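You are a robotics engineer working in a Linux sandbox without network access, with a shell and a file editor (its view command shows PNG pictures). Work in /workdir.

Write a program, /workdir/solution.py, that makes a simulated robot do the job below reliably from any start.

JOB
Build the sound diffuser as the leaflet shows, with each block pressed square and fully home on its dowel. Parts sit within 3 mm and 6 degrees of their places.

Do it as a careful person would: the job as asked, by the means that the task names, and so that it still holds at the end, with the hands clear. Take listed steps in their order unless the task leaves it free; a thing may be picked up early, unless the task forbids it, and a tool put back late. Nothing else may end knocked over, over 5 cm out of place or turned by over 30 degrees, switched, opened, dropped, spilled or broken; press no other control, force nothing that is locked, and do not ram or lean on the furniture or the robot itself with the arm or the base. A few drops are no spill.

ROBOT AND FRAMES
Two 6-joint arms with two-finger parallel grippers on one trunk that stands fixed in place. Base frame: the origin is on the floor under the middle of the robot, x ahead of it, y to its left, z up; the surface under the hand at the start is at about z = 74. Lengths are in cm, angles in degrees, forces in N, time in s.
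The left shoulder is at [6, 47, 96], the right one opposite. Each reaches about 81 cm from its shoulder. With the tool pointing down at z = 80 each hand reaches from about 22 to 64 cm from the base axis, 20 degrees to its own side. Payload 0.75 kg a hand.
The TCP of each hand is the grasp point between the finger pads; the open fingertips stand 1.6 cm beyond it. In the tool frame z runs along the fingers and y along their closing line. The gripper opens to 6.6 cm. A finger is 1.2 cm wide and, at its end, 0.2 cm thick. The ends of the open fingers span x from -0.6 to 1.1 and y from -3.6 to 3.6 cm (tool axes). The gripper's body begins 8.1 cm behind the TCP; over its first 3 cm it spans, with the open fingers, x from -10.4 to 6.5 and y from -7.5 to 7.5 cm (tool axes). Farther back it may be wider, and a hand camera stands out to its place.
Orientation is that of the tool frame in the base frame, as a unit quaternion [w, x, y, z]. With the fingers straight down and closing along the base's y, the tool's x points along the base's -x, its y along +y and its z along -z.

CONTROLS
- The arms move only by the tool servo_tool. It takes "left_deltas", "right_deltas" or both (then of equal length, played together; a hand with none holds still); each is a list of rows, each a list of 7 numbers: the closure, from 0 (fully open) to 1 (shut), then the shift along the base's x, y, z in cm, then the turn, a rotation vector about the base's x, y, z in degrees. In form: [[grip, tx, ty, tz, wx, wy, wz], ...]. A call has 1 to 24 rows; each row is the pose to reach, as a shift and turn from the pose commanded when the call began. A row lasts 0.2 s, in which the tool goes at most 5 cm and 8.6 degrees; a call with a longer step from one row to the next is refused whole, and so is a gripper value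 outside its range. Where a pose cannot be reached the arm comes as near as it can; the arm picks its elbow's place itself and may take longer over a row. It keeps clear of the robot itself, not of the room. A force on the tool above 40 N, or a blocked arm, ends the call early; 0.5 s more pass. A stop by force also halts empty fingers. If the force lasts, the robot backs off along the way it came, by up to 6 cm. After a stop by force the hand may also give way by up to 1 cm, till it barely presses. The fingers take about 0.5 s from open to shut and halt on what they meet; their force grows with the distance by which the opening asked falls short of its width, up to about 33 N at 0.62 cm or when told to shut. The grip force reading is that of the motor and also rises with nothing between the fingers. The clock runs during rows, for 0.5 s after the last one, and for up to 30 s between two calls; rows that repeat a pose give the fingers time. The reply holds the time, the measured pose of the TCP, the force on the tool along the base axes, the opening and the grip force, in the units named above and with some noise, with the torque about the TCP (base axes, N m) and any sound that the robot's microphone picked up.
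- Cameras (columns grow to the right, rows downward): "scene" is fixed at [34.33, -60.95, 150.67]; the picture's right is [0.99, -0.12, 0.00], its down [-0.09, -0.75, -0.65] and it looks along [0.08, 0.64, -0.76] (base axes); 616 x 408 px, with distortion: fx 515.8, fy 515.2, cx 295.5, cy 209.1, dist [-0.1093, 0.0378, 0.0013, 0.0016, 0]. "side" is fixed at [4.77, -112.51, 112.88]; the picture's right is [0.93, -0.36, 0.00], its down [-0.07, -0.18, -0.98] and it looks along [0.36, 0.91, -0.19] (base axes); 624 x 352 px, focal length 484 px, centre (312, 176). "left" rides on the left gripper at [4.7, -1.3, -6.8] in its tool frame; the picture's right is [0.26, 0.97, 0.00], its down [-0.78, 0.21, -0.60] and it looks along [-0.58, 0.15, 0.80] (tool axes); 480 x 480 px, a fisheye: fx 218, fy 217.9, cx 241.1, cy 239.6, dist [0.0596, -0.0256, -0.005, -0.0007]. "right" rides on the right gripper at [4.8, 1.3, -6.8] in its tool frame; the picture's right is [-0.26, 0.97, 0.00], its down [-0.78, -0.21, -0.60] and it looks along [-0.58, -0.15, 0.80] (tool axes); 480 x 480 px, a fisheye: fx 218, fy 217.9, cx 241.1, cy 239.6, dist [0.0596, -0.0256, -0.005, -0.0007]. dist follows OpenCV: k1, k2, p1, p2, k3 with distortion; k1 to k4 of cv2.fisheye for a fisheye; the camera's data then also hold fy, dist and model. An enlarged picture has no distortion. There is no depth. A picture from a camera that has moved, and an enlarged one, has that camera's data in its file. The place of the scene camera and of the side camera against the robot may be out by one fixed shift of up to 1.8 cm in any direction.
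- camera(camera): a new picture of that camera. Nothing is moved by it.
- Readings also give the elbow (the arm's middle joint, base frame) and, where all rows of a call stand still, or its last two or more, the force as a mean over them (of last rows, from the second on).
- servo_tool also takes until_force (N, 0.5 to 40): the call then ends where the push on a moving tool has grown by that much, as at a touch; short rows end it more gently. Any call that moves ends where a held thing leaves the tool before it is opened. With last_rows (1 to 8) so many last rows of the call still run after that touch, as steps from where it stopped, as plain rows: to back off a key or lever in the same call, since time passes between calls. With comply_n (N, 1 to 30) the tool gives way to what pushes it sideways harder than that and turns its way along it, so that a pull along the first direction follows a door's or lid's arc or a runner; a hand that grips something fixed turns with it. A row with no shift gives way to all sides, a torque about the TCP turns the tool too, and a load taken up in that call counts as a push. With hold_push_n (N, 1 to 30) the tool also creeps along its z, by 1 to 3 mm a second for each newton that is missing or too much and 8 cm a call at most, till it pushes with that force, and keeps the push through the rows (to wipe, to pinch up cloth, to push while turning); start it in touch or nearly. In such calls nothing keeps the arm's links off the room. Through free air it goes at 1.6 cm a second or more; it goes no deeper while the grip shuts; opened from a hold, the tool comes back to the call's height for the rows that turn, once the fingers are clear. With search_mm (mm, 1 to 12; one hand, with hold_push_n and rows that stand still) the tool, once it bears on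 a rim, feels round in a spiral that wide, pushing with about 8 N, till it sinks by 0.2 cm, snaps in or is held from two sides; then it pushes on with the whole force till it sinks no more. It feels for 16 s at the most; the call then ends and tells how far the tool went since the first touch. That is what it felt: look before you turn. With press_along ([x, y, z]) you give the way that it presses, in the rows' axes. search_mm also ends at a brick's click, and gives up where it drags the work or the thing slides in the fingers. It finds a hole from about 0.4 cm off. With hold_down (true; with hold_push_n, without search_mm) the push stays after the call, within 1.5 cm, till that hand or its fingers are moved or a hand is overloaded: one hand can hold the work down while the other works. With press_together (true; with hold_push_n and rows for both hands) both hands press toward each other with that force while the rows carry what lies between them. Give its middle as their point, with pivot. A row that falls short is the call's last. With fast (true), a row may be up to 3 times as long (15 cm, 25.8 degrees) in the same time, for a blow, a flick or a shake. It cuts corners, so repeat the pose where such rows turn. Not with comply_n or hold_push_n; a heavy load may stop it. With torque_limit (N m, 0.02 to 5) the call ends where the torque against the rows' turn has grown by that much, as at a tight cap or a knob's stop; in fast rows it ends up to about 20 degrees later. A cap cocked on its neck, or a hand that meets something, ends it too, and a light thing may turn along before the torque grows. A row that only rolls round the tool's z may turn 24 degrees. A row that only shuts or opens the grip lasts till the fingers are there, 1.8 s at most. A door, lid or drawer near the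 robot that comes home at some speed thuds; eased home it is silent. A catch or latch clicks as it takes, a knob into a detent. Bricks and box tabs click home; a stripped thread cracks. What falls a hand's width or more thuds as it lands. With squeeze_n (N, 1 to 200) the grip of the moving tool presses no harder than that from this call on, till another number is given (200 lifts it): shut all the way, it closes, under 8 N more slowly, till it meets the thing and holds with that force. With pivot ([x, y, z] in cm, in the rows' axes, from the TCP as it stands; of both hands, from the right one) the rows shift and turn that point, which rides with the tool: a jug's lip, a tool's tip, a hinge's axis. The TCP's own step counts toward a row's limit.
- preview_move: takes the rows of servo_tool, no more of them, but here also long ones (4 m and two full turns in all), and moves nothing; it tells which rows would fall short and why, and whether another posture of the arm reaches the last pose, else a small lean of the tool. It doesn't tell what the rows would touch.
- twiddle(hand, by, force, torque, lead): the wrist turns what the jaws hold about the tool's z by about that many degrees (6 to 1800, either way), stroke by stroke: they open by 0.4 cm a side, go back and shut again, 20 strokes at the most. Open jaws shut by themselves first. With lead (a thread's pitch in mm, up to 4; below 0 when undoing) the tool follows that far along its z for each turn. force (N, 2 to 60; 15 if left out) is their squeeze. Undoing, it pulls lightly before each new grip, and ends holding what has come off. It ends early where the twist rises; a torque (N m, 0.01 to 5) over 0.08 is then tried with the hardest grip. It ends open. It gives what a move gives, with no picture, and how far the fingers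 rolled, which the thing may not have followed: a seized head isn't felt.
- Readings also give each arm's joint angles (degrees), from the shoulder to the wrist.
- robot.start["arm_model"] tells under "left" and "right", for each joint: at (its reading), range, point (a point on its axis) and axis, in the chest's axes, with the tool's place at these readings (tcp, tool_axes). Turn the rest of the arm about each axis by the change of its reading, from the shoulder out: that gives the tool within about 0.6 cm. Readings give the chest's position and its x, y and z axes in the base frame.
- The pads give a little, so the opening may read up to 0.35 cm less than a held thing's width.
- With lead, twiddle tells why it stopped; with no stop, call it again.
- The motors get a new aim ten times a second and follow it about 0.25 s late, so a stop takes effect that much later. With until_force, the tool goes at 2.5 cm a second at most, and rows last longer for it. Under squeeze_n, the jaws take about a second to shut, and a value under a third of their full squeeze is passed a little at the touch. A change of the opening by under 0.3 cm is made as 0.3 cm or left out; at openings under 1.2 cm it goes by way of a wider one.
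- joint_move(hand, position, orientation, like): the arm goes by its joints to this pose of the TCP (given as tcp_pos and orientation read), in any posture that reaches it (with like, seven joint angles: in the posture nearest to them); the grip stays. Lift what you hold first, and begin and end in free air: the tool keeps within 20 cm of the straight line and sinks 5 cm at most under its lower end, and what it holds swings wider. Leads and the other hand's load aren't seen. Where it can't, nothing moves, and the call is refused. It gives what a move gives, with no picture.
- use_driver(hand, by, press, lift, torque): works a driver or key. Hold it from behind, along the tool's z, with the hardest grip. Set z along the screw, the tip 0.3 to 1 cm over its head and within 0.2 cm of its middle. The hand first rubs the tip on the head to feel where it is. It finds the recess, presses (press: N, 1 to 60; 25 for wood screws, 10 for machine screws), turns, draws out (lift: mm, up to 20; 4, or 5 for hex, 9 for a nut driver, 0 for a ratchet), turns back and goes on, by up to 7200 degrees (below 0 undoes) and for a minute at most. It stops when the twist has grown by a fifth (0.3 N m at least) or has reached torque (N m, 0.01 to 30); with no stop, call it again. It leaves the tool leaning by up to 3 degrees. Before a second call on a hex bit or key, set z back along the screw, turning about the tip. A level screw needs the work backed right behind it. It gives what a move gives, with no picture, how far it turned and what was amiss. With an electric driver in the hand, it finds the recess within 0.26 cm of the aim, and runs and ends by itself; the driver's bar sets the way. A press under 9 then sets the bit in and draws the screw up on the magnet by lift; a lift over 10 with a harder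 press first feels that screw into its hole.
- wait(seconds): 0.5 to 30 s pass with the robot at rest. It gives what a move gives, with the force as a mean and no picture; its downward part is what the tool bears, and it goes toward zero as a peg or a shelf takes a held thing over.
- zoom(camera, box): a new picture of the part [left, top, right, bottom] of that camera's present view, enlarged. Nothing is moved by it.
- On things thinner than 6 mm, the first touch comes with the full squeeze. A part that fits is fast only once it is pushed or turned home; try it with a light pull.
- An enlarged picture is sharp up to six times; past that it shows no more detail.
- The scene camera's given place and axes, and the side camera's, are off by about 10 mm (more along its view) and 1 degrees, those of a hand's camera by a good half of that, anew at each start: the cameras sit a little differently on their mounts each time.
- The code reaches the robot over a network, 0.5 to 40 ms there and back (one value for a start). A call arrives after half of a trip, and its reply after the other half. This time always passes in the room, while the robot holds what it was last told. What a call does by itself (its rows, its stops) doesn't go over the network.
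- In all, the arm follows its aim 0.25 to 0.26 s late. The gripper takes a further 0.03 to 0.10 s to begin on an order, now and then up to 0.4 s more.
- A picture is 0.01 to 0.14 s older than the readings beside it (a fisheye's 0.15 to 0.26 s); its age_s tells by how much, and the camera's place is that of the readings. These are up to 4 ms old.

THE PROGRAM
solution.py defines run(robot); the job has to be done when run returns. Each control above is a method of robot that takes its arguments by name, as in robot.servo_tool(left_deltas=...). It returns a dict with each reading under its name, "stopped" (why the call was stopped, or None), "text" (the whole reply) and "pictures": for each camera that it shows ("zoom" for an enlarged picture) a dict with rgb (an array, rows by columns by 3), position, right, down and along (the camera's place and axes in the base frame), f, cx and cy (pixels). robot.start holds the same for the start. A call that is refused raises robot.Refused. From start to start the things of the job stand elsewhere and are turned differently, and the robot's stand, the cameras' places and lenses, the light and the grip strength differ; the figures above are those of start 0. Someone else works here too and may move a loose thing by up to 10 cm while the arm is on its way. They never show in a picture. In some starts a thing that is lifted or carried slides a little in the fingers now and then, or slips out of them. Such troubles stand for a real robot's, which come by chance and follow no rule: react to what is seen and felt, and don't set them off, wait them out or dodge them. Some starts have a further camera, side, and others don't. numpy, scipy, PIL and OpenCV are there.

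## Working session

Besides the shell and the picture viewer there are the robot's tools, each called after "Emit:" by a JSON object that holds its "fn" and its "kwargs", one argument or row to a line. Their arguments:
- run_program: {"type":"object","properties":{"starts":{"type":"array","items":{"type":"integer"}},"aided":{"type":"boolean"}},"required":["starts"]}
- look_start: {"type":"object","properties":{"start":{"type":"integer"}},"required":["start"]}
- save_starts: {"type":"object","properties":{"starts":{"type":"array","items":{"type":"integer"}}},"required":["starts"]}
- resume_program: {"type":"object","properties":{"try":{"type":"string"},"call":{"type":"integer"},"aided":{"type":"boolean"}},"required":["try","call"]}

Start 0 reads:
clock: 0.0
left_tcp_pos: [33.5, 11.44, 104.42]
left_orientation: [-0.003, 0.0, 1.0, 0.004]
left_wrist_force: [0.1, -0.7, -0.4]
left_torque: [0.07, 0.0, 0.02]
left_finger_gap: 6.6
left_finger_force: 0.0
left_joint angles: [52.3, 18.7, 0.0, 67.8, 0.1, 94.3, 52.2]
left_elbow: [15.31, 35.02, 122.51]
right_tcp_pos: [31.9, -15.42, 104.5]
right_orientation: [-0.004, -0.001, 1.0, -0.005]
right_wrist_force: [0.2, 0.3, -0.8]
right_torque: [0.04, -0.01, 0.0]
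right_finger_gap: 6.6
right_finger_force: 0.1
right_joint angles: [50.7, 10.0, 0.0, 80.0, 0.0, 90.6, 50.5]
right_elbow: [13.0, -38.42, 124.5]
chest position: [-0.02, -0.01, 96.01]
chest axes: [[1.0, 0.0, 0.0], [0.0, 1.0, 0.0], [0.0, 0.0, 1.0]]
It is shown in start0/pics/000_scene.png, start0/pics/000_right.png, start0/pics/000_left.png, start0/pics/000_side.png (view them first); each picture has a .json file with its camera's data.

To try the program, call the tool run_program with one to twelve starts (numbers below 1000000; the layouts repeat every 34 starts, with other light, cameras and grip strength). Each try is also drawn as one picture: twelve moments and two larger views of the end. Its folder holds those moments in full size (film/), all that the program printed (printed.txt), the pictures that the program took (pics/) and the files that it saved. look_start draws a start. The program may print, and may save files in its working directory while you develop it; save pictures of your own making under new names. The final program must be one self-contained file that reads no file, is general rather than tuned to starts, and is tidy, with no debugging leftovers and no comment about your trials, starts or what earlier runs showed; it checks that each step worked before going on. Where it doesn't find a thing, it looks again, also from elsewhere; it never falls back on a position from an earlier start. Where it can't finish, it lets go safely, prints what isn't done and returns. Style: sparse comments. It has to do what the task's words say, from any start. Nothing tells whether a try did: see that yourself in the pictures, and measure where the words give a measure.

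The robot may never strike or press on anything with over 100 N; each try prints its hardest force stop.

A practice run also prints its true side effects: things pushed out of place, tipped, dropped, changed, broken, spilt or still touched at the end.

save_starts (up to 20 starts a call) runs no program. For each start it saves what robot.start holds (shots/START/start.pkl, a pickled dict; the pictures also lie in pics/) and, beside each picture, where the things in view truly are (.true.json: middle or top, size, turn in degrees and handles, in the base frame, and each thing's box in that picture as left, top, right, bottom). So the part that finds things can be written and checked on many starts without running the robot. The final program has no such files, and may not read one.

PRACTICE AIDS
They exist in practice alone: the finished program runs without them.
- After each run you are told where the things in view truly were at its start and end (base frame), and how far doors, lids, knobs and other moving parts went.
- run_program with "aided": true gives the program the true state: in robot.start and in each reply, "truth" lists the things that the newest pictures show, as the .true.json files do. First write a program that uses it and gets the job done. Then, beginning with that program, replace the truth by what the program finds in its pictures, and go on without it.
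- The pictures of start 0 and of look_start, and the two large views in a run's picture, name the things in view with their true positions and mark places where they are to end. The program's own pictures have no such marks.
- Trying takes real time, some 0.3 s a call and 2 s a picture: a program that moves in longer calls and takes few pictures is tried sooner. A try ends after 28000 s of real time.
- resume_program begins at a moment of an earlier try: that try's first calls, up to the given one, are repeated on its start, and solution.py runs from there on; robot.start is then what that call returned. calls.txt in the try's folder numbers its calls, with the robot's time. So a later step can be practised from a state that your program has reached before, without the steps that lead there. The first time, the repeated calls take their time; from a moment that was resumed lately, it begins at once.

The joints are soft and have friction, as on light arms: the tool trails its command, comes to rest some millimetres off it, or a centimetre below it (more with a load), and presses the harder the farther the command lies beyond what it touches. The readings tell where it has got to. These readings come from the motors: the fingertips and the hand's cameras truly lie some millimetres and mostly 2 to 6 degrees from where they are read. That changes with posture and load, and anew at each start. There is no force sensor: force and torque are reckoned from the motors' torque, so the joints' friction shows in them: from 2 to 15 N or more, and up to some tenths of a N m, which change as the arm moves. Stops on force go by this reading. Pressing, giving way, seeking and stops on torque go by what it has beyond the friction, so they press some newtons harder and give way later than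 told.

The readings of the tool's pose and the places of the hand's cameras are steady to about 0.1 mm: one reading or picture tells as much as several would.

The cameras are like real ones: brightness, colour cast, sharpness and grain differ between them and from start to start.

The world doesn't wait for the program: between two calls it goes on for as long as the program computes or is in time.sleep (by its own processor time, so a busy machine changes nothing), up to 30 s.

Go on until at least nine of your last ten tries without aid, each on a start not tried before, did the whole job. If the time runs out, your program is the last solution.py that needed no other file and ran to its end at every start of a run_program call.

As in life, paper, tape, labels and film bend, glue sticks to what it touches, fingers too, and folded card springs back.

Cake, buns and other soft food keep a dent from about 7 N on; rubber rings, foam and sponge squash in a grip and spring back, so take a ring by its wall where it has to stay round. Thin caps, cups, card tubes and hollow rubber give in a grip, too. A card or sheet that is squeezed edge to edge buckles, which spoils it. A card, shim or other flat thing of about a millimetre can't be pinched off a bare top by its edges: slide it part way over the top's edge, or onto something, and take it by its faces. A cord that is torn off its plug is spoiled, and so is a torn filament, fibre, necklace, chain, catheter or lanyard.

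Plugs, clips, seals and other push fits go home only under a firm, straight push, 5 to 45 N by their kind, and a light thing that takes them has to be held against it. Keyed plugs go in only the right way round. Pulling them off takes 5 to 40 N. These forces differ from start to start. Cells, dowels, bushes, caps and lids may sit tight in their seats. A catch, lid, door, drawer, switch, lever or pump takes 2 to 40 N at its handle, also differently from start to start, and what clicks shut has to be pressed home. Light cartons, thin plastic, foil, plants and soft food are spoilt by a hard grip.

```bash
cd /workdir; ls -laR . | head -50; cat start0/pics/*.json; nproc; free -g; python3 -c "import cv2, scipy, numpy; print(cv2.__version__, scipy.__version__, numpy.__version__)"
```

```text
.:
total 16
drwxr-xr-x  4 agent agent 4096 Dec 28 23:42 .
drwxr-xr-x 22 root  root  4096 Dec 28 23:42 ..
drwxr-xr-x  2 agent agent 4096 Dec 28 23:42 pics
drwxr-xr-x  3 agent agent 4096 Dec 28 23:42 start0

./pics:
total 8
drwxr-xr-x 2 agent agent 4096 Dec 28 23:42 .
drwxr-xr-x 4 agent agent 4096 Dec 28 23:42 ..

./start0:
total 12
drwxr-xr-x 3 agent agent 4096 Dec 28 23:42 .
drwxr-xr-x 4 agent agent 4096 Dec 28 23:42 ..
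drwxr-xr-x 2 agent agent 4096 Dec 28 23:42 pics

./start0/pics:
total 1272
drwxr-xr-x 2 agent agent   4096 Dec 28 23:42 .
drwxr-xr-x 3 agent agent   4096 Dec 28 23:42 ..
-rw-r--r-- 1 agent agent    273 Jan  1  1970 000_left.json
-rw-r--r-- 1 agent agent 307711 Jan  1  1970 000_left.png
-rw-r--r-- 1 agent agent    275 Jan  1  1970 000_right.json
-rw-r--r-- 1 agent agent 307829 Jan  1  1970 000_right.png
-rw-r--r-- 1 agent agent    275 Jan  1  1970 000_scene.json
-rw-r--r-- 1 agent agent 367734 Jan  1  1970 000_scene.png
-rw-r--r-- 1 agent agent    195 Jan  1  1970 000_side.json
-rw-r--r-- 1 agent agent 286297 Jan  1  1970 000_side.png
{"position": [28.84, 10.12, 111.16], "right": [-0.2556, 0.9668, 0.0102], "down": [0.7803, 0.2001, 0.5926], "along": [0.5709, 0.1594, -0.8054], "f": 218.0, "cx": 241.1, "cy": 239.6, "fy": 217.9, "dist": [0.0596, -0.0256, -0.005, -0.0007], "model": "fisheye", "age_s": 0.175}{"position": [27.13, -13.99, 111.32], "right": [0.2538, 0.9672, -0.0112], "down": [0.7804, -0.1978, 0.5932], "along": [0.5715, -0.1592, -0.805], "f": 218.0, "cx": 241.1, "cy": 239.6, "fy": 217.9, "dist": [0.0596, -0.0256, -0.005, -0.0007], "model": "fisheye", "age_s": 0.222}{"position": [34.33, -60.95, 150.67], "right": [0.9924, -0.1233, 0.0], "down": [-0.0938, -0.7548, -0.6493], "along": [0.0801, 0.6443, -0.7606], "f": 515.8, "cx": 295.5, "cy": 209.1, "fy": 515.2, "dist": [-0.1093, 0.0378, 0.0013, 0.0016, 0], "model": "radial", "age_s": 0.047}{"position": [4.77, -112.51, 112.88], "right": [0.9312, -0.3645, 0.0], "down": [-0.07, -0.1789, -0.9814], "along": [0.3577, 0.9139, -0.1921], "f": 483.6, "cx": 312.0, "cy": 176.0, "age_s": 0.086}2
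               total        used        free      shared  buff/cache   available
Mem:               3           0           3           0           0           3
Swap:              0           0           0
4.12.0 1.16.1 2.3.5
```

View /workdir/start0/pics/000_scene.png

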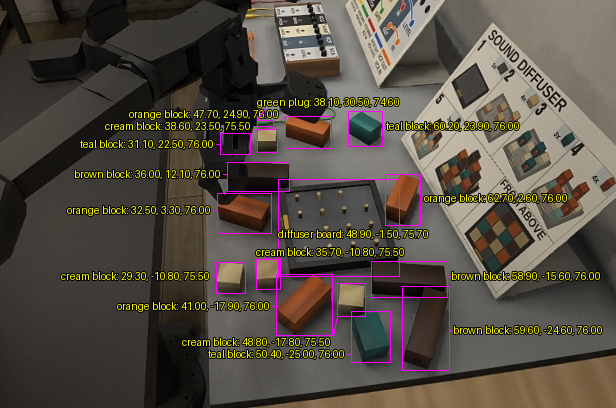

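View /workdir/start0/pics/000_right.png

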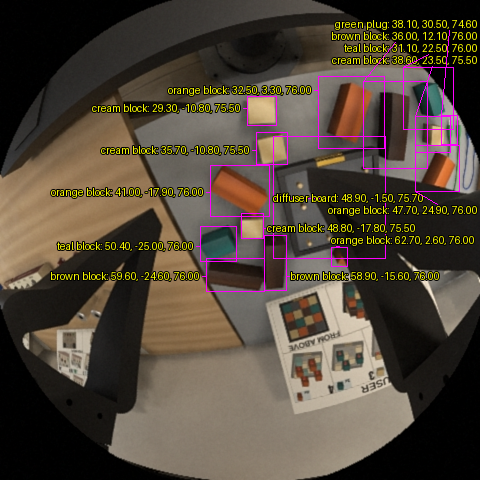

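View /workdir/start0/pics/000_left.png

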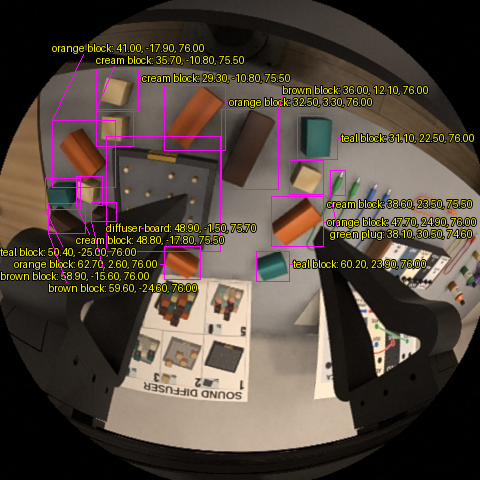

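View /workdir/start0/pics/000_side.png

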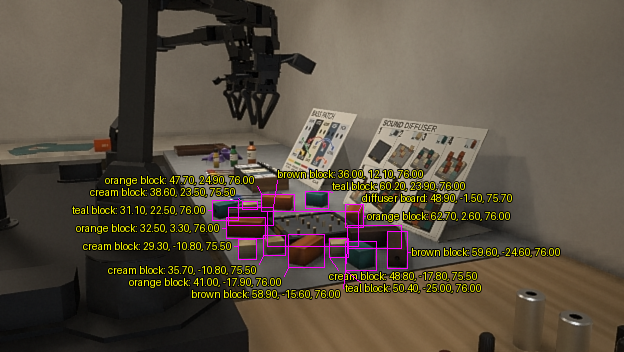

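Emit:
{"fn": "save_starts", "kwargs": {
  "starts": [0,1,2,3,4,5,6,7,8,9,10,11,12,13,14,15,16,17,18,19]
}}

```text
shots/0: start.pkl, pics/000_scene.true.json, pics/000_right.true.json, pics/000_left.true.json, pics/000_side.true.json
shots/1: start.pkl, pics/000_scene.true.json, pics/000_right.true.json, pics/000_left.true.json, pics/000_side.true.json
shots/2: start.pkl, pics/000_scene.true.json, pics/000_right.true.json, pics/000_left.true.json, pics/000_side.true.json
shots/3: start.pkl, pics/000_scene.true.json, pics/000_right.true.json, pics/000_left.true.json, pics/000_side.true.json
shots/4: start.pkl, pics/000_scene.true.json, pics/000_right.true.json, pics/000_left.true.json, pics/000_side.true.json
shots/5: start.pkl, pics/000_scene.true.json, pics/000_right.true.json, pics/000_left.true.json, pics/000_side.true.json
shots/6: start.pkl, pics/000_scene.true.json, pics/000_right.true.json, pics/000_left.true.json, pics/000_side.true.json
shots/7: start.pkl, pics/000_scene.true.json, pics/000_right.true.json, pics/000_left.true.json, pics/000_side.true.json
shots/8: start.pkl, pics/000_scene.true.json, pics/000_right.true.json, pics/000_left.true.json, pics/000_side.true.json
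shots/9: start.pkl, pics/000_scene.true.json, pics/000_right.true.json, pics/000_left.true.json, pics/000_side.true.json
shots/10: start.pkl, pics/000_scene.true.json, pics/000_right.true.json, pics/000_left.true.json, pics/000_side.true.json
shots/11: start.pkl, pics/000_scene.true.json, pics/000_right.true.json, pics/000_left.true.json, pics/000_side.true.json
shots/12: start.pkl, pics/000_scene.true.json, pics/000_right.true.json, pics/000_left.true.json, pics/000_side.true.json
shots/13: start.pkl, pics/000_scene.true.json, pics/000_right.true.json, pics/000_left.true.json, pics/000_side.true.json
shots/14: start.pkl, pics/000_scene.true.json, pics/000_right.true.json, pics/000_left.true.json, pics/000_side.true.json
shots/15: start.pkl, pics/000_scene.true.json, pics/000_right.true.json, pics/000_left.true.json, pics/000_side.true.json
shots/16: start.pkl, pics/000_scene.true.json, pics/000_right.true.json, pics/000_left.true.json, pics/000_side.true.json
shots/17: start.pkl, pics/000_scene.true.json, pics/000_right.true.json, pics/000_left.true.json, pics/000_side.true.json
shots/18: start.pkl, pics/000_scene.true.json, pics/000_right.true.json, pics/000_left.true.json, pics/000_side.true.json
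shots/19: start.pkl, pics/000_scene.true.json, pics/000_right.true.json, pics/000_left.true.json, pics/000_side.true.json
```

```bash
cd /workdir; ls -R shots/0; cat shots/0/pics/000_scene.true.json; echo; python3 -c "
import pickle
d=pickle.load(open('shots/0/start.pkl','rb'))
for k,v in d.items():
    if k=='pictures':
        for c,p in v.items(): print(c,{a:(b.shape if hasattr(b,'shape') else b) for a,b in p.items()})
    else: print(k,':',v)
"
```

```text
shots/0:
pics
start.pkl

shots/0/pics:
000_left.json
000_left.png
000_left.true.json
000_right.json
000_right.png
000_right.true.json
000_scene.json
000_scene.png
000_scene.true.json
000_side.json
000_side.png
000_side.true.json
{"time_s": 0.0, "things": [{"name": "diffuser board", "centre": [48.9, -1.5, 75.7], "size": [19.1, 19.2, 3.5], "yaw": -90.0, "tilt": 0, "foot_top_z": [74.0, 77.5], "box": [278, 179, 399, 276]}, {"name": "cream block", "centre": [48.8, -17.8, 75.5], "size": [4.0, 4.0, 3.0], "yaw": 75.0, "tilt": 0, "foot_top_z": [74.0, 77.0], "box": [337, 283, 365, 316]}, {"name": "cream block", "centre": [29.3, -10.8, 75.5], "size": [4.0, 4.0, 3.0], "yaw": -103.0, "tilt": 0, "foot_top_z": [74.0, 77.0], "box": [216, 262, 245, 293]}, {"name": "cream block", "centre": [35.7, -10.8, 75.5], "size": [4.0, 4.0, 3.0], "yaw": 87.0, "tilt": 0, "foot_top_z": [74.0, 77.0], "box": [256, 259, 280, 289]}, {"name": "cream block", "centre": [38.6, 23.5, 75.5], "size": [4.0, 4.0, 3.0], "yaw": -7.0, "tilt": 0, "foot_top_z": [74.0, 77.0], "box": [257, 129, 277, 152]}, {"name": "teal block", "centre": [50.4, -25.0, 76.0], "size": [4.0, 4.0, 6.0], "yaw": -85.0, "tilt": 90, "foot_top_z": [74.0, 78.0], "box": [351, 311, 390, 362]}, {"name": "teal block", "centre": [31.1, 22.5, 76.0], "size": [4.0, 4.0, 6.0], "yaw": 17.0, "tilt":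 90, "foot_top_z": [74.0, 78.0], "box": [220, 133, 250, 154]}, {"name": "teal block", "centre": [60.2, 23.9, 76.0], "size": [4.0, 4.0, 6.0], "yaw": -53.0, "tilt": 90, "foot_top_z": [74.0, 78.0], "box": [348, 111, 382, 146]}, {"name": "orange block", "centre": [47.7, 24.9, 76.0], "size": [4.0, 4.0, 9.0], "yaw": -33.0, "tilt": 90, "foot_top_z": [74.0, 78.0], "box": [285, 116, 331, 148]}, {"name": "orange block", "centre": [41.0, -17.9, 76.0], "size": [4.0, 4.0, 9.0], "yaw": -139.0, "tilt": 90, "foot_top_z": [74.0, 78.0], "box": [276, 274, 332, 335]}, {"name": "orange block", "centre": [32.5, 3.3, 76.0], "size": [4.0, 4.0, 9.0], "yaw": 151.0, "tilt": 90, "foot_top_z": [74.0, 78.0], "box": [217, 193, 271, 233]}, {"name": "orange block", "centre": [62.7, 2.6, 76.0], "size": [4.0, 4.0, 9.0], "yaw": -109.0, "tilt": 90, "foot_top_z": [74.0, 78.0], "box": [385, 174, 420, 225]}, {"name": "brown block", "centre": [36.0, 12.1, 76.0], "size": [4.0, 4.0, 12.0], "yaw": -11.0, "tilt": 90, "foot_top_z": [74.0, 78.0], "box": [227, 162, 289, 191]}, {"name": "brown block", "centre": [58.9, -15.6, 76.0], "size": [4.0, 4.0, 12.0], "yaw": -12.0, "tilt": 90, "foot_top_z": [74.0, 78.0], "box": [371, 261, 447, 297]}, {"name": "brown block", "centre": [59.6, -24.6, 76.0], "size": [4.0, 4.0, 12.0], "yaw": 60.0, "tilt": 90, "foot_top_z": [74.0, 78.0], "box": [402, 286, 449, 370]}, {"name": "green plug", "centre": [38.1, 30.5, 74.6], "size": [1.2, 1.2, 4.9], "yaw": -90.0, "tilt": 90, "foot_top_z": [74.0, 75.2], "box": [257, 120, 273, 126]}]}
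stopped : None
text : clock: 0.0
left_tcp_pos: [33.5, 11.44, 104.42]
left_orientation: [-0.003, 0.0, 1.0, 0.004]
left_wrist_force: [0.1, -0.7, -0.4]
left_torque: [0.07, 0.0, 0.02]
left_finger_gap: 6.6
left_finger_force: 0.0
left_joint angles: [52.3, 18.7, 0.0, 67.8, 0.1, 94.3, 52.2]
left_elbow: [15.31, 35.02, 122.51]
right_tcp_pos: [31.9, -15.42, 104.5]
right_orientation: [-0.004, -0.001, 1.0, -0.005]
right_wrist_force: [0.2, 0.3, -0.8]
right_torque: [0.04, -0.01, 0.0]
right_finger_gap: 6.6
right_finger_force: 0.1
right_joint angles: [50.7, 10.0, 0.0, 80.0, 0.0, 90.6, 50.5]
right_elbow: [13.0, -38.42, 124.5]
chest position: [-0.02, -0.01, 96.01]
chest axes: [[1.0, 0.0, 0.0], [0.0, 1.0, 0.0], [0.0, 0.0, 1.0]]
clock : 0.0
left_tcp_pos : [33.5, 11.44, 104.42]
left_orientation : [-0.003, 0.0, 1.0, 0.004]
left_wrist_force : [0.1, -0.7, -0.4]
left_torque : [0.07, 0.0, 0.02]
left_finger_gap : 6.6
left_finger_force : 0.0
left_joint angles : [52.3, 18.7, 0.0, 67.8, 0.1, 94.3, 52.2]
left_elbow : [15.31, 35.02, 122.51]
right_tcp_pos : [31.9, -15.42, 104.5]
right_orientation : [-0.004, -0.001, 1.0, -0.005]
right_wrist_force : [0.2, 0.3, -0.8]
right_torque : [0.04, -0.01, 0.0]
right_finger_gap : 6.6
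right_finger_force : 0.1
right_joint angles : [50.7, 10.0, 0.0, 80.0, 0.0, 90.6, 50.5]
right_elbow : [13.0, -38.42, 124.5]
chest position : [-0.02, -0.01, 96.01]
chest axes : [[1.0, 0.0, 0.0], [0.0, 1.0, 0.0], [0.0, 0.0, 1.0]]
scene {'position': (3,), 'right': (3,), 'down': (3,), 'along': (3,), 'f': 515.8, 'cx': 295.5, 'cy': 209.1, 'fy': 515.2, 'dist': (5,), 'model': 'radial', 'age_s': 0.047, 'rgb': (408, 616, 3)}
right {'position': (3,), 'right': (3,), 'down': (3,), 'along': (3,), 'f': 218.0, 'cx': 241.1, 'cy': 239.6, 'fy': 217.9, 'dist': (4,), 'model': 'fisheye', 'age_s': 0.222, 'rgb': (480, 480, 3)}
left {'position': (3,), 'right': (3,), 'down': (3,), 'along': (3,), 'f': 218.0, 'cx': 241.1, 'cy': 239.6, 'fy': 217.9, 'dist': (4,), 'model': 'fisheye', 'age_s': 0.175, 'rgb': (480, 480, 3)}
side {'position': (3,), 'right': (3,), 'down': (3,), 'along': (3,), 'f': 483.6, 'cx': 312.0, 'cy': 176.0, 'age_s': 0.086, 'rgb': (352, 624, 3)}
arm_model : {'left': {'at': [52.25, 18.65, 0.0, 67.76, 0.07, 94.26, 52.19], 'range': [[-175.0, 175.0], [-104.0, 70.0], [0.0, 0.0], [2.0, 178.0], [-175.0, 175.0], [-105.0, 126.0], [-175.0, 175.0]], 'point': [[6.0, 47.0, -4.81], [6.0, 47.0, 0.0], [6.0, 47.0, 0.0], [15.33, 34.95, 26.52], [27.55, 19.17, 27.77], [33.66, 11.28, 28.4], [33.57, 11.36, 17.93]], 'axis': [[0.0, 0.0, -1.0], [0.7907, 0.6122, 0.0], [0.0, 0.0, 0.0], [0.7907, 0.6122, 0.0], [-0.611, 0.7892, -0.0627], [0.7908, 0.6121, -0.0013], [0.0081, -0.0084, 0.9999]], 'slides': [False, False, False, False, False, False, False], 'tcp': [33.5, 11.44, 8.43], 'tool_axes': [[-1.0, 0.0004, 0.0073], [0.0005, 1.0, 0.0084], [-0.0073, 0.0084, -0.9999]]}, 'right': {'at': [50.67, 10.03, 0.0, 80.04, -0.03, 90.64, 50.51], 'range': [[-175.0, 175.0], [-104.0, 70.0], [0.0, 0.0], [2.0, 178.0], [-175.0, 175.0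], [-105.0, 126.0], [-175.0, 175.0]], 'point': [[6.0, -47.0, -4.8], [6.0, -47.0, 0.0], [6.0, -47.0, 0.0], [13.03, -38.42, 28.5], [25.7, -22.95, 28.48], [32.04, -15.22, 28.47], [31.97, -15.32, 18.0]], 'axis': [[0.0, 0.0, 1.0], [-0.7735, 0.6338, 0.0], [0.0, 0.0, 0.0], [-0.7735, 0.6338, 0.0], [0.6338, 0.7735, -0.0012], [-0.7735, 0.6338, -0.0006], [-0.0074, -0.0099, -0.9999]], 'slides': [False, False, False, False, False, False, False], 'tcp': [31.9, -15.42, 8.5], 'tool_axes': [[-1.0, -0.0019, 0.0066], [-0.002, 0.9999, -0.0099], [-0.0066, -0.0099, -0.9999]]}}
```

Emit:
{"fn": "save_starts", "kwargs": {
  "starts": [20,21,22,23,24,25,26,27,28,29,30,31,32,33]
}}

```text
shots/20: start.pkl, pics/000_scene.true.json, pics/000_right.true.json, pics/000_left.true.json, pics/000_side.true.json
shots/21: start.pkl, pics/000_scene.true.json, pics/000_right.true.json, pics/000_left.true.json, pics/000_side.true.json
shots/22: start.pkl, pics/000_scene.true.json, pics/000_right.true.json, pics/000_left.true.json, pics/000_side.true.json
shots/23: start.pkl, pics/000_scene.true.json, pics/000_right.true.json, pics/000_left.true.json, pics/000_side.true.json
shots/24: start.pkl, pics/000_scene.true.json, pics/000_right.true.json, pics/000_left.true.json, pics/000_side.true.json
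shots/25: start.pkl, pics/000_scene.true.json, pics/000_right.true.json, pics/000_left.true.json, pics/000_side.true.json
shots/26: start.pkl, pics/000_scene.true.json, pics/000_right.true.json, pics/000_left.true.json, pics/000_side.true.json
shots/27: start.pkl, pics/000_scene.true.json, pics/000_right.true.json, pics/000_left.true.json, pics/000_side.true.json
shots/28: start.pkl, pics/000_scene.true.json, pics/000_right.true.json, pics/000_left.true.json, pics/000_side.true.json
shots/29: start.pkl, pics/000_scene.true.json, pics/000_right.true.json, pics/000_left.true.json, pics/000_side.true.json
shots/30: start.pkl, pics/000_scene.true.json, pics/000_right.true.json, pics/000_left.true.json, pics/000_side.true.json
shots/31: start.pkl, pics/000_scene.true.json, pics/000_right.true.json, pics/000_left.true.json, pics/000_side.true.json
shots/32: start.pkl, pics/000_scene.true.json, pics/000_right.true.json, pics/000_left.true.json, pics/000_side.true.json
shots/33: start.pkl, pics/000_scene.true.json, pics/000_right.true.json, pics/000_left.true.json, pics/000_side.true.json
```

```bash
cd /workdir; mkdir -p w; cat > w/m.py <<'E'
import pickle, numpy as np, cv2, sys
def load(s): return pickle.load(open(f'/workdir/shots/{s}/start.pkl','rb'))
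def mont(ims,cols):
    h=max(i.shape[0] for i in ims); w=max(i.shape[1] for i in ims)
    rows=(len(ims)+cols-1)//cols
    o=np.zeros((rows*h,cols*w,3),np.uint8)
    for k,i in enumerate(ims):
        o[k//cols*h:k//cols*h+i.shape[0],k%cols*w:k%cols*w+i.shape[1]]=i
    return o
def save(n,rgb): cv2.imwrite(n,rgb[...,::-1])
E
cd w; python3 -c "
from m import *
d=load(0)
save('a.png',cv2.resize(d['pictures']['scene']['rgb'],None,fx=2.5,fy=2.5,interpolation=cv2.INTER_CUBIC))
save('b.png',mont([load(s)['pictures']['scene']['rgb'] for s in range(1,10)],3))
"
```

```text
(no output)
```

View /workdir/w/a.png

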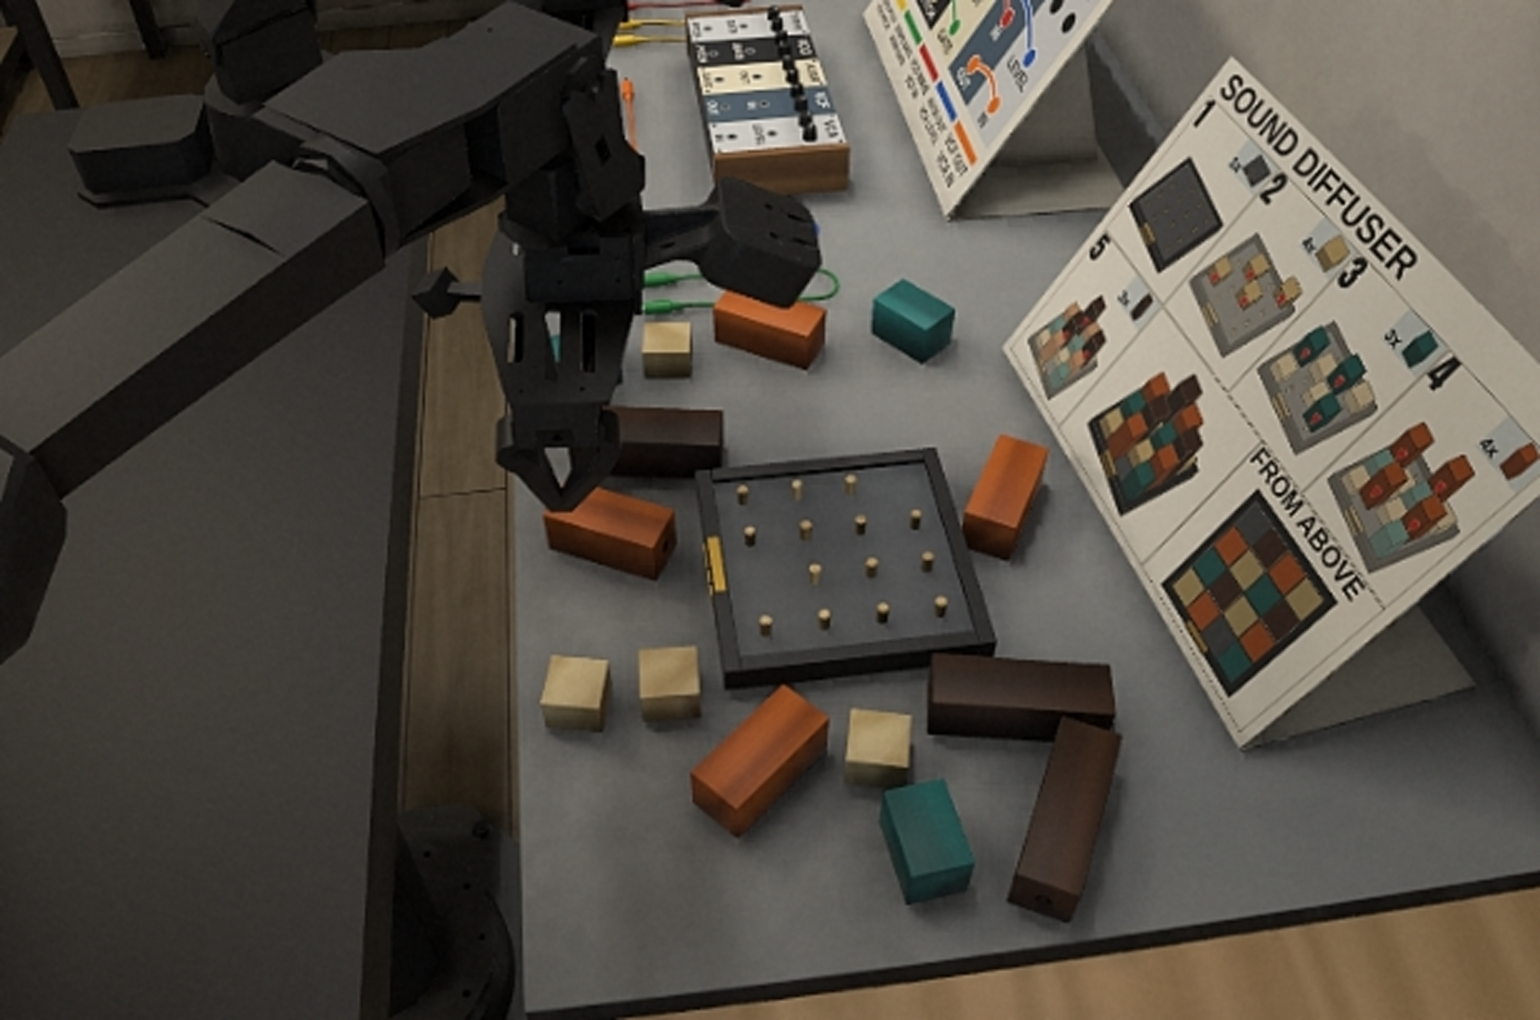

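View /workdir/w/b.png

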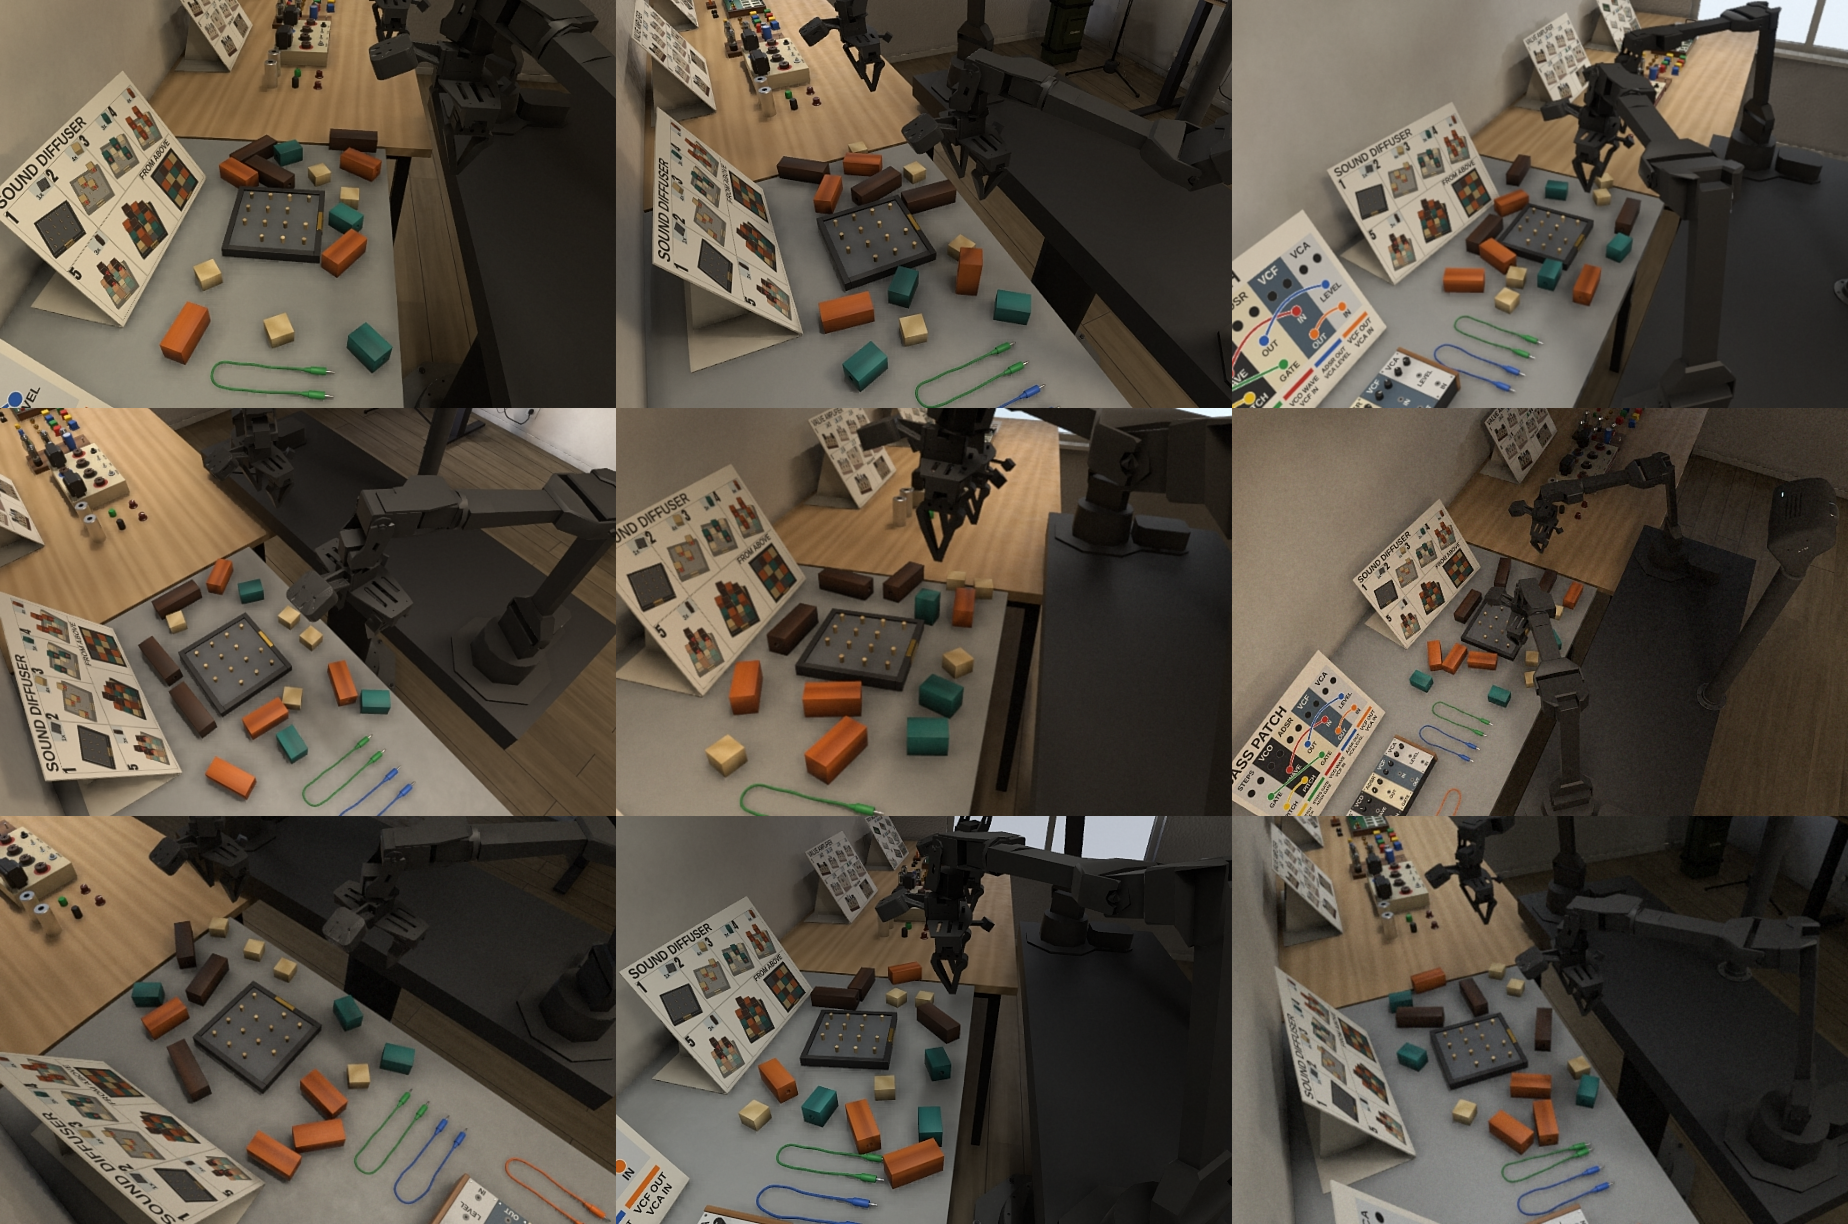

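```bash
cd /workdir/w; cat > truth.py <<'E'
import json,glob
def truth(s):
    out=[]
    for f in sorted(glob.glob(f'/workdir/shots/{s}/pics/*.true.json')):
        for t in json.load(open(f))['things']:
            if not any(t['name']==o['name'] and t['centre']==o['centre'] for o in out): out.append(t)
    return out
if __name__=='__main__':
    from m import *
    for s in range(34):
        T=truth(s); d=load(s)
        b=[t for t in T if t['name']=='diffuser board'][0]
        from collections import Counter
        bl=[t for t in T if 'block' in t['name']]
        print(s,b['centre'],b['size'],b['yaw'],dict(Counter((t['name'][:3],t['tilt'],t['size'][2]) for t in bl)).values(), 'x',min(t['centre'][0] for t in bl),max(t['centre'][0] for t in bl),'y',min(t['centre'][1] for t in bl),max(t['centre'][1] for t in bl),list(d['pictures'])[3:],d['chest position'],d['arm_model']['left']['point'][1], set(t['name'] for t in T if 'block' not in t['name'])-{'diffuser board'})
E
python3 truth.py
cat > ../solution.py <<'E'
import numpy as np, cv2
def run(robot):
    p=robot.start['pictures']['scene']
    for box in ([390,10,616,160],[420,140,616,300],[270,170,410,280]):
        r=robot.zoom(camera='scene',box=box)
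        z=r['pictures']['zoom']
        print({k:(v.shape if k=='rgb' else v) for k,v in z.items()}, r['text'])
    r=robot.zoom(camera='side',box=[340,110,500,260])
    r=robot.zoom(camera='right',box=[260,280,400,420])
    z=r['pictures']['zoom']
    print({k:(v.shape if k=='rgb' else v) for k,v in z.items()}, r['text'])
    r=robot.zoom(camera='left',box=[120,270,260,410])
    r=robot.zoom(camera='left',box=[100,130,230,260])
    r=robot.zoom(camera='left',box=[60,60,420,420])
    z=r['pictures']['zoom']
    print({k:(v.shape if k=='rgb' else v) for k,v in z.items()}, r['text'])
    print(robot.start.get('truth'))
    print([a for a in dir(robot) if not a.startswith('_')])
E
```

```text
0 [48.9, -1.5, 75.7] [19.1, 19.2, 3.5] -90.0 dict_values([4, 3, 4, 3]) x 29.3 62.7 y -25.0 24.9 ['side'] [-0.02, -0.01, 96.01] [6.0, 47.0, 0.0] {'green plug'}
1 [54.0, -11.5, 75.7] [19.1, 19.2, 3.5] -90.0 dict_values([4, 3, 4, 3]) x 35.4 65.4 y -41.9 16.7 ['side'] [0.01, 0.01, 96.01] [6.0, 47.0, 0.0] {'green plug'}
2 [49.0, -11.5, 75.7] [19.1, 19.2, 3.5] -90.0 dict_values([4, 3, 3, 1, 3]) x 32.2 60.7 y -41.7 14.9 ['side'] [-0.0, -0.01, 95.99] [6.0, 47.0, 0.0] {'green plug'}
3 [48.9, -1.5, 75.7] [19.1, 19.2, 3.5] -90.0 dict_values([4, 3, 4, 3]) x 30.3 68.6 y -31.5 23.6 ['side'] [-0.01, -0.01, 95.98] [6.0, 47.0, 0.0] {'green plug'}
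4 [49.1, 8.3, 75.7] [19.1, 19.2, 3.5] -90.0 dict_values([4, 3, 4, 3]) x 30.8 64.3 y -15.7 35.7 ['side'] [0.02, 0.0, 96.0] [6.0, 47.0, 0.0] {'green plug'}
5 [49.3, -2.5, 75.7] [19.1, 19.2, 3.5] -88.0 dict_values([4, 1, 2, 4, 3]) x 30.5 64.1 y -31.3 27.9 ['side'] [0.01, -0.01, 96.01] [6.0, 47.0, 0.0] {'green plug'}
6 [48.9, -1.5, 75.7] [19.1, 19.2, 3.5] -90.0 dict_values([4, 3, 4, 3]) x 30.7 62.9 y -24.0 27.2 ['side'] [0.01, -0.0, 96.02] [6.0, 47.0, 0.0] {'green plug'}
7 [46.6, -0.9, 75.7] [19.1, 19.2, 3.5] -87.0 dict_values([4, 3, 4, 3]) x 30.1 63.6 y -31.4 24.6 ['side'] [0.0, 0.0, 96.0] [6.0, 47.0, 0.0] {'green plug'}
8 [56.4, -0.6, 75.7] [19.1, 19.2, 3.5] -84.0 dict_values([4, 3, 4, 3]) x 35.0 67.2 y -32.3 31.4 ['side'] [-0.02, 0.01, 96.0] [6.0, 47.0, 0.0] {'green plug'}
9 [48.9, -6.5, 75.7] [19.1, 19.2, 3.5] -90.0 dict_values([4, 3, 4, 3]) x 29.1 64.4 y -37.1 20.6 ['side'] [-0.02, 0.01, 96.01] [6.0, 47.0, 0.0] {'green plug'}
10 [49.0, -6.5, 75.7] [19.1, 19.2, 3.5] -90.0 dict_values([4, 3, 4, 3]) x 31.7 60.4 y -31.8 21.6 ['side'] [-0.01, 0.0, 95.99] [6.0, 47.0, 0.0] {'green plug'}
11 [48.9, -1.5, 75.7] [19.1, 19.2, 3.5] -90.0 dict_values([4, 3, 3, 1, 3]) x 32.7 63.2 y -32.5 24.4 ['side'] [-0.01, 0.0, 96.0] [6.0, 47.0, 0.0] {'green plug'}
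12 [48.9, -1.5, 75.7] [19.1, 19.2, 3.5] -90.0 dict_values([4, 3, 4, 3]) x 30.3 67.3 y -31.7 26.3 ['side'] [-0.0, 0.02, 96.0] [6.0, 47.0, 0.0] {'green plug'}
13 [52.4, -7.5, 75.7] [19.1, 19.2, 3.5] -88.0 dict_values([4, 3, 4, 3]) x 29.7 63.1 y -31.5 26.6 ['side'] [-0.01, -0.01, 96.0] [6.0, 47.0, 0.0] {'green plug'}
14 [56.5, -5.1, 75.7] [19.1, 19.2, 3.5] 89.0 dict_values([4, 3, 4, 3]) x 34.6 68.8 y -30.4 20.8 ['side'] [-0.03, 0.0, 96.01] [6.0, 47.0, 0.0] {'green plug'}
15 [39.8, 7.2, 75.7] [19.1, 19.2, 3.5] 173.0 dict_values([4, 3, 4, 3]) x 31.9 70.4 y -20.5 35.6 ['side'] [0.0, 0.0, 96.01] [6.0, 47.0, 0.0] {'green plug'}
16 [48.9, 8.5, 75.7] [19.1, 19.2, 3.5] -90.0 dict_values([4, 3, 4, 3]) x 30.0 63.0 y -22.1 39.8 ['side'] [0.01, -0.01, 96.0] [6.0, 47.0, 0.0] {'green plug'}
17 [48.9, -11.5, 75.7] [19.1, 19.2, 3.5] -90.0 dict_values([4, 3, 4, 3]) x 30.3 67.1 y -42.1 16.9 ['side'] [-0.0, -0.01, 96.01] [6.0, 47.0, 0.0] {'green plug'}
18 [45.7, -2.1, 75.7] [19.1, 19.2, 3.5] -85.0 dict_values([4, 3, 4, 2, 1]) x 30.2 64.3 y -31.8 25.8 ['side'] [0.0, 0.01, 95.99] [6.0, 47.0, 0.0] {'green plug'}
19 [48.7, 2.8, 75.7] [19.1, 19.2, 3.5] -92.0 dict_values([4, 3, 4, 3]) x 31.0 63.5 y -28.7 36.2 ['side'] [0.02, -0.0, 96.0] [6.0, 47.0, 0.0] {'green plug'}
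20 [53.9, 3.5, 75.7] [19.1, 19.2, 3.5] -90.0 dict_values([4, 3, 4, 3]) x 38.1 69.6 y -26.3 31.3 ['side'] [0.01, -0.0, 96.0] [6.0, 47.0, 0.0] {'green plug'}
21 [58.2, 4.1, 75.7] [19.1, 19.2, 3.5] -81.0 dict_values([4, 3, 3, 1, 3]) x 34.9 65.3 y -26.9 33.5 ['side'] [0.0, -0.02, 95.97] [6.0, 47.0, 0.0] {'green plug'}
22 [56.7, 4.2, 75.7] [19.1, 19.2, 3.5] -94.0 dict_values([4, 3, 3, 1, 3]) x 34.8 64.0 y -20.6 35.5 ['side'] [0.0, -0.01, 96.01] [6.0, 47.0, 0.0] {'green plug'}
23 [48.9, -1.5, 75.7] [19.1, 19.2, 3.5] -90.0 dict_values([4, 3, 4, 3]) x 30.4 64.5 y -27.9 36.0 ['side'] [-0.02, 0.0, 96.0] [6.0, 47.0, 0.0] {'green plug'}
24 [57.1, 5.7, 75.7] [19.1, 19.2, 3.5] 122.0 dict_values([4, 2, 1, 4, 3]) x 34.8 69.0 y -27.1 31.9 ['side'] [-0.01, -0.01, 96.01] [6.0, 47.0, 0.0] {'green plug'}
25 [48.9, -1.5, 75.7] [19.1, 19.2, 3.5] -90.0 dict_values([4, 3, 4, 3]) x 30.0 62.3 y -30.8 24.9 ['side'] [-0.02, 0.0, 96.02] [6.0, 47.0, 0.0] {'green plug'}
26 [49.0, -1.5, 75.7] [19.1, 19.2, 3.5] -90.0 dict_values([4, 1, 2, 3, 1, 3]) x 29.8 65.4 y -27.2 24.9 ['side'] [-0.01, 0.0, 96.01] [6.0, 47.0, 0.0] {'green plug'}
27 [53.9, 3.5, 75.7] [19.1, 19.2, 3.5] -90.0 dict_values([4, 3, 3, 1, 3]) x 35.5 70.3 y -27.4 31.3 ['side'] [-0.0, -0.01, 96.0] [6.0, 47.0, 0.0] {'green plug'}
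28 [48.9, -6.5, 75.7] [19.1, 19.2, 3.5] -90.0 dict_values([4, 3, 4, 3]) x 31.2 63.7 y -36.3 22.6 ['side'] [-0.0, -0.01, 95.99] [6.0, 47.0, 0.0] {'green plug'}
29 [49.0, -11.5, 75.7] [19.1, 19.2, 3.5] -90.0 dict_values([4, 3, 3, 1, 3]) x 33.8 63.2 y -42.0 13.9 ['side'] [0.0, -0.01, 96.01] [6.0, 47.0, 0.0] {'green plug'}
30 [49.0, -1.5, 75.7] [19.1, 19.2, 3.5] -90.0 dict_values([4, 3, 4, 3]) x 28.8 65.2 y -23.5 23.6 ['side'] [-0.0, -0.01, 96.01] [6.0, 47.0, 0.0] {'green plug'}
31 [52.8, -11.3, 75.7] [19.1, 19.2, 3.5] -97.0 dict_values([4, 3, 3, 1, 2, 1]) x 30.4 64.1 y -41.2 16.1 ['side'] [-0.0, -0.01, 96.02] [6.0, 47.0, 0.0] {'green plug'}
32 [53.9, -1.5, 75.7] [19.1, 19.2, 3.5] -90.0 dict_values([4, 2, 1, 4, 3]) x 35.7 67.9 y -27.4 23.8 ['side'] [-0.0, 0.01, 96.0] [6.0, 47.0, 0.0] {'green plug'}
33 [48.9, -16.5, 75.7] [19.1, 19.2, 3.5] -90.0 dict_values([4, 3, 4, 3]) x 32.1 62.1 y -46.9 10.0 ['side'] [0.01, -0.01, 95.99] [6.0, 47.0, 0.0] {'green plug'}
```

Emit:
{"fn": "run_program", "kwargs": {
  "starts": [0],
  "aided": true
}}

```text
start 0: the program ran to its end; ended at 0 s after 8 calls; force stops 0; side effects: none; picture: runs/003_start0/film.png
truly, at the start (base frame, cm): diffuser board middle [48.9, -1.5, 75.7], turned -90.0 degrees; cream block middle [48.8, -17.8, 75.5], turned 75.0 degrees; cream block middle [29.3, -10.8, 75.5], turned -103.0 degrees; cream block middle [35.7, -10.8, 75.5], turned 87.0 degrees; cream block middle [38.6, 23.5, 75.5], turned -7.0 degrees; teal block middle [50.4, -25.0, 76.0], turned -85.0 degrees; teal block middle [31.1, 22.5, 76.0], turned 17.0 degrees; teal block middle [60.2, 23.9, 76.0], turned -53.0 degrees; orange block middle [47.7, 24.9, 76.0], turned -33.0 degrees; orange block middle [41.0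, -17.9, 76.0], turned -139.0 degrees; orange block middle [32.5, 3.3, 76.0], turned 151.0 degrees; orange block middle [62.7, 2.6, 76.0], turned -109.0 degrees; brown block middle [36.0, 12.1, 76.0], turned -11.0 degrees; brown block middle [58.9, -15.6, 76.0], turned -12.0 degrees; brown block middle [59.6, -24.6, 76.0], turned 60.0 degrees; green plug middle [38.1, 30.5, 74.6], turned -90.0 degrees
truly, at the end (base frame, cm): diffuser board middle [48.9, -1.5, 75.7], turned -90.0 degrees; cream block middle [48.8, -17.8, 75.5], turned 75.0 degrees; cream block middle [29.3, -10.8, 75.5], turned -103.0 degrees; cream block middle [35.7, -10.8, 75.5], turned 87.0 degrees; cream block middle [38.6, 23.5, 75.5], turned -7.0 degrees; teal block middle [50.4, -25.0, 76.0], turned -85.0 degrees; teal block middle [31.1, 22.5, 76.0], turned 17.0 degrees; teal block middle [60.2, 23.9, 76.0], turned -53.0 degrees; orange block middle [47.7, 24.9, 76.0], turned -33.0 degrees; orange block middle [41.0, -17.9, 76.0], turned -139.0 degrees; orange block middle [32.5, 3.3, 76.0], turned 151.0 degrees; orange block middle [62.7, 2.6, 76.0], turned -109.0 degrees; brown block middle [36.0, 12.1, 76.0], turned -11.0 degrees; brown block middle [58.9, -15.6, 76.0], turned -12.0 degrees; brown block middle [59.6, -24.6, 76.0], turned 60.0 degrees; green plug middle [38.1, 30.5, 74.6], turned -90.0 degrees
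s an f, cx and cy of its own
{'position': array([ 28.84,  10.12, 111.16]), 'right': array([-0.2556,  0.9668,  0.0102]), 'down': array([0.7803, 0.2001, 0.5926]), 'along': array([ 0.5709,  0.1594, -0.8055]), 'f': 111.9, 'cx': 239.8, 'cy': 239.8, 'age_s': 0.169, 'rgb': (480, 480, 3)} 0.51 times; it has an f, cx and cy of its own
[{'name': 'diffuser board', 'centre': [48.9, -1.5, 75.7], 'size': [19.1, 19.2, 3.5], 'yaw': -90.0, 'tilt': 0, 'foot_top_z': [74.0, 77.5]}, {'name': 'cream block', 'centre': [48.8, -17.8, 75.5], 'size': [4.0, 4.0, 3.0], 'yaw': 75.0, 'tilt': 0, 'foot_top_z': [74.0, 77.0]}, {'name': 'cream block', 'centre': [29.3, -10.8, 75.5], 'size': [4.0, 4.0, 3.0], 'yaw': -103.0, 'tilt': 0, 'foot_top_z': [74.0, 77.0]}, {'name': 'cream block', 'centre': [35.7, -10.8, 75.5], 'size': [4.0, 4.0, 3.0], 'yaw': 87.0, 'tilt': 0, 'foot_top_z': [74.0, 77.0]}, {'name': 'cream block', 'centre': [38.6, 23.5, 75.5], 'size': [4.0, 4.0, 3.0], 'yaw': -7.0, 'tilt': 0, 'foot_top_z': [74.0, 77.0]}, {'name': 'teal block', 'centre': [50.4, -25.0, 76.0], 'size': [4.0, 4.0, 6.0], 'yaw': -85.0, 'tilt': 90, 'foot_top_z': [74.0, 78.0]}, {'name': 'teal block', 'centre': [31.1, 22.5, 76.0], 'size': [4.0, 4.0, 6.0], 'yaw': 17.0, 'tilt': 90, 'foot_top_z': [74.0, 78.0]}, {'name': 'teal block', 'centre': [60.2, 23.9, 76.0], 'size': [4.0, 4.0, 6.0], 'yaw': -53.0, 'tilt': 90, 'foot_top_z': [74.0, 78.0]}, {'name': 'orange block', 'centre': [47.7, 24.9, 76.0], 'size': [4.0, 4.0, 9.0], 'yaw': -33.0, 'tilt': 90, 'foot_top_z': [74.0, 78.0]}, {'name': 'orange block', 'centre': [41.0, -17.9, 76.0], 'size': [4.0, 4.0, 9.0], 'yaw': -139.0, 'tilt': 90, 'foot_top_z': [74.0, 78.0]}, {'name': 'orange block', 'centre': [32.5, 3.3, 76.0], 'size': [4.0, 4.0, 9.0], 'yaw': 151.0, 'tilt': 90, 'foot_top_z': [74.0, 78.0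]}, {'name': 'orange block', 'centre': [62.7, 2.6, 76.0], 'size': [4.0, 4.0, 9.0], 'yaw': -109.0, 'tilt': 90, 'foot_top_z': [74.0, 78.0]}, {'name': 'brown block', 'centre': [36.0, 12.1, 76.0], 'size': [4.0, 4.0, 12.0], 'yaw': -11.0, 'tilt': 90, 'foot_top_z': [74.0, 78.0]}, {'name': 'brown block', 'centre': [58.9, -15.6, 76.0], 'size': [4.0, 4.0, 12.0], 'yaw': -12.0, 'tilt': 90, 'foot_top_z': [74.0, 78.0]}, {'name': 'brown block', 'centre': [59.6, -24.6, 76.0], 'size': [4.0, 4.0, 12.0], 'yaw': 60.0, 'tilt': 90, 'foot_top_z': [74.0, 78.0]}, {'name': 'green plug', 'centre': [38.1, 30.5, 74.6], 'size': [1.2, 1.2, 4.9], 'yaw': -90.0, 'tilt': 90, 'foot_top_z': [74.0, 75.2]}]
['Refused', 'start']
```

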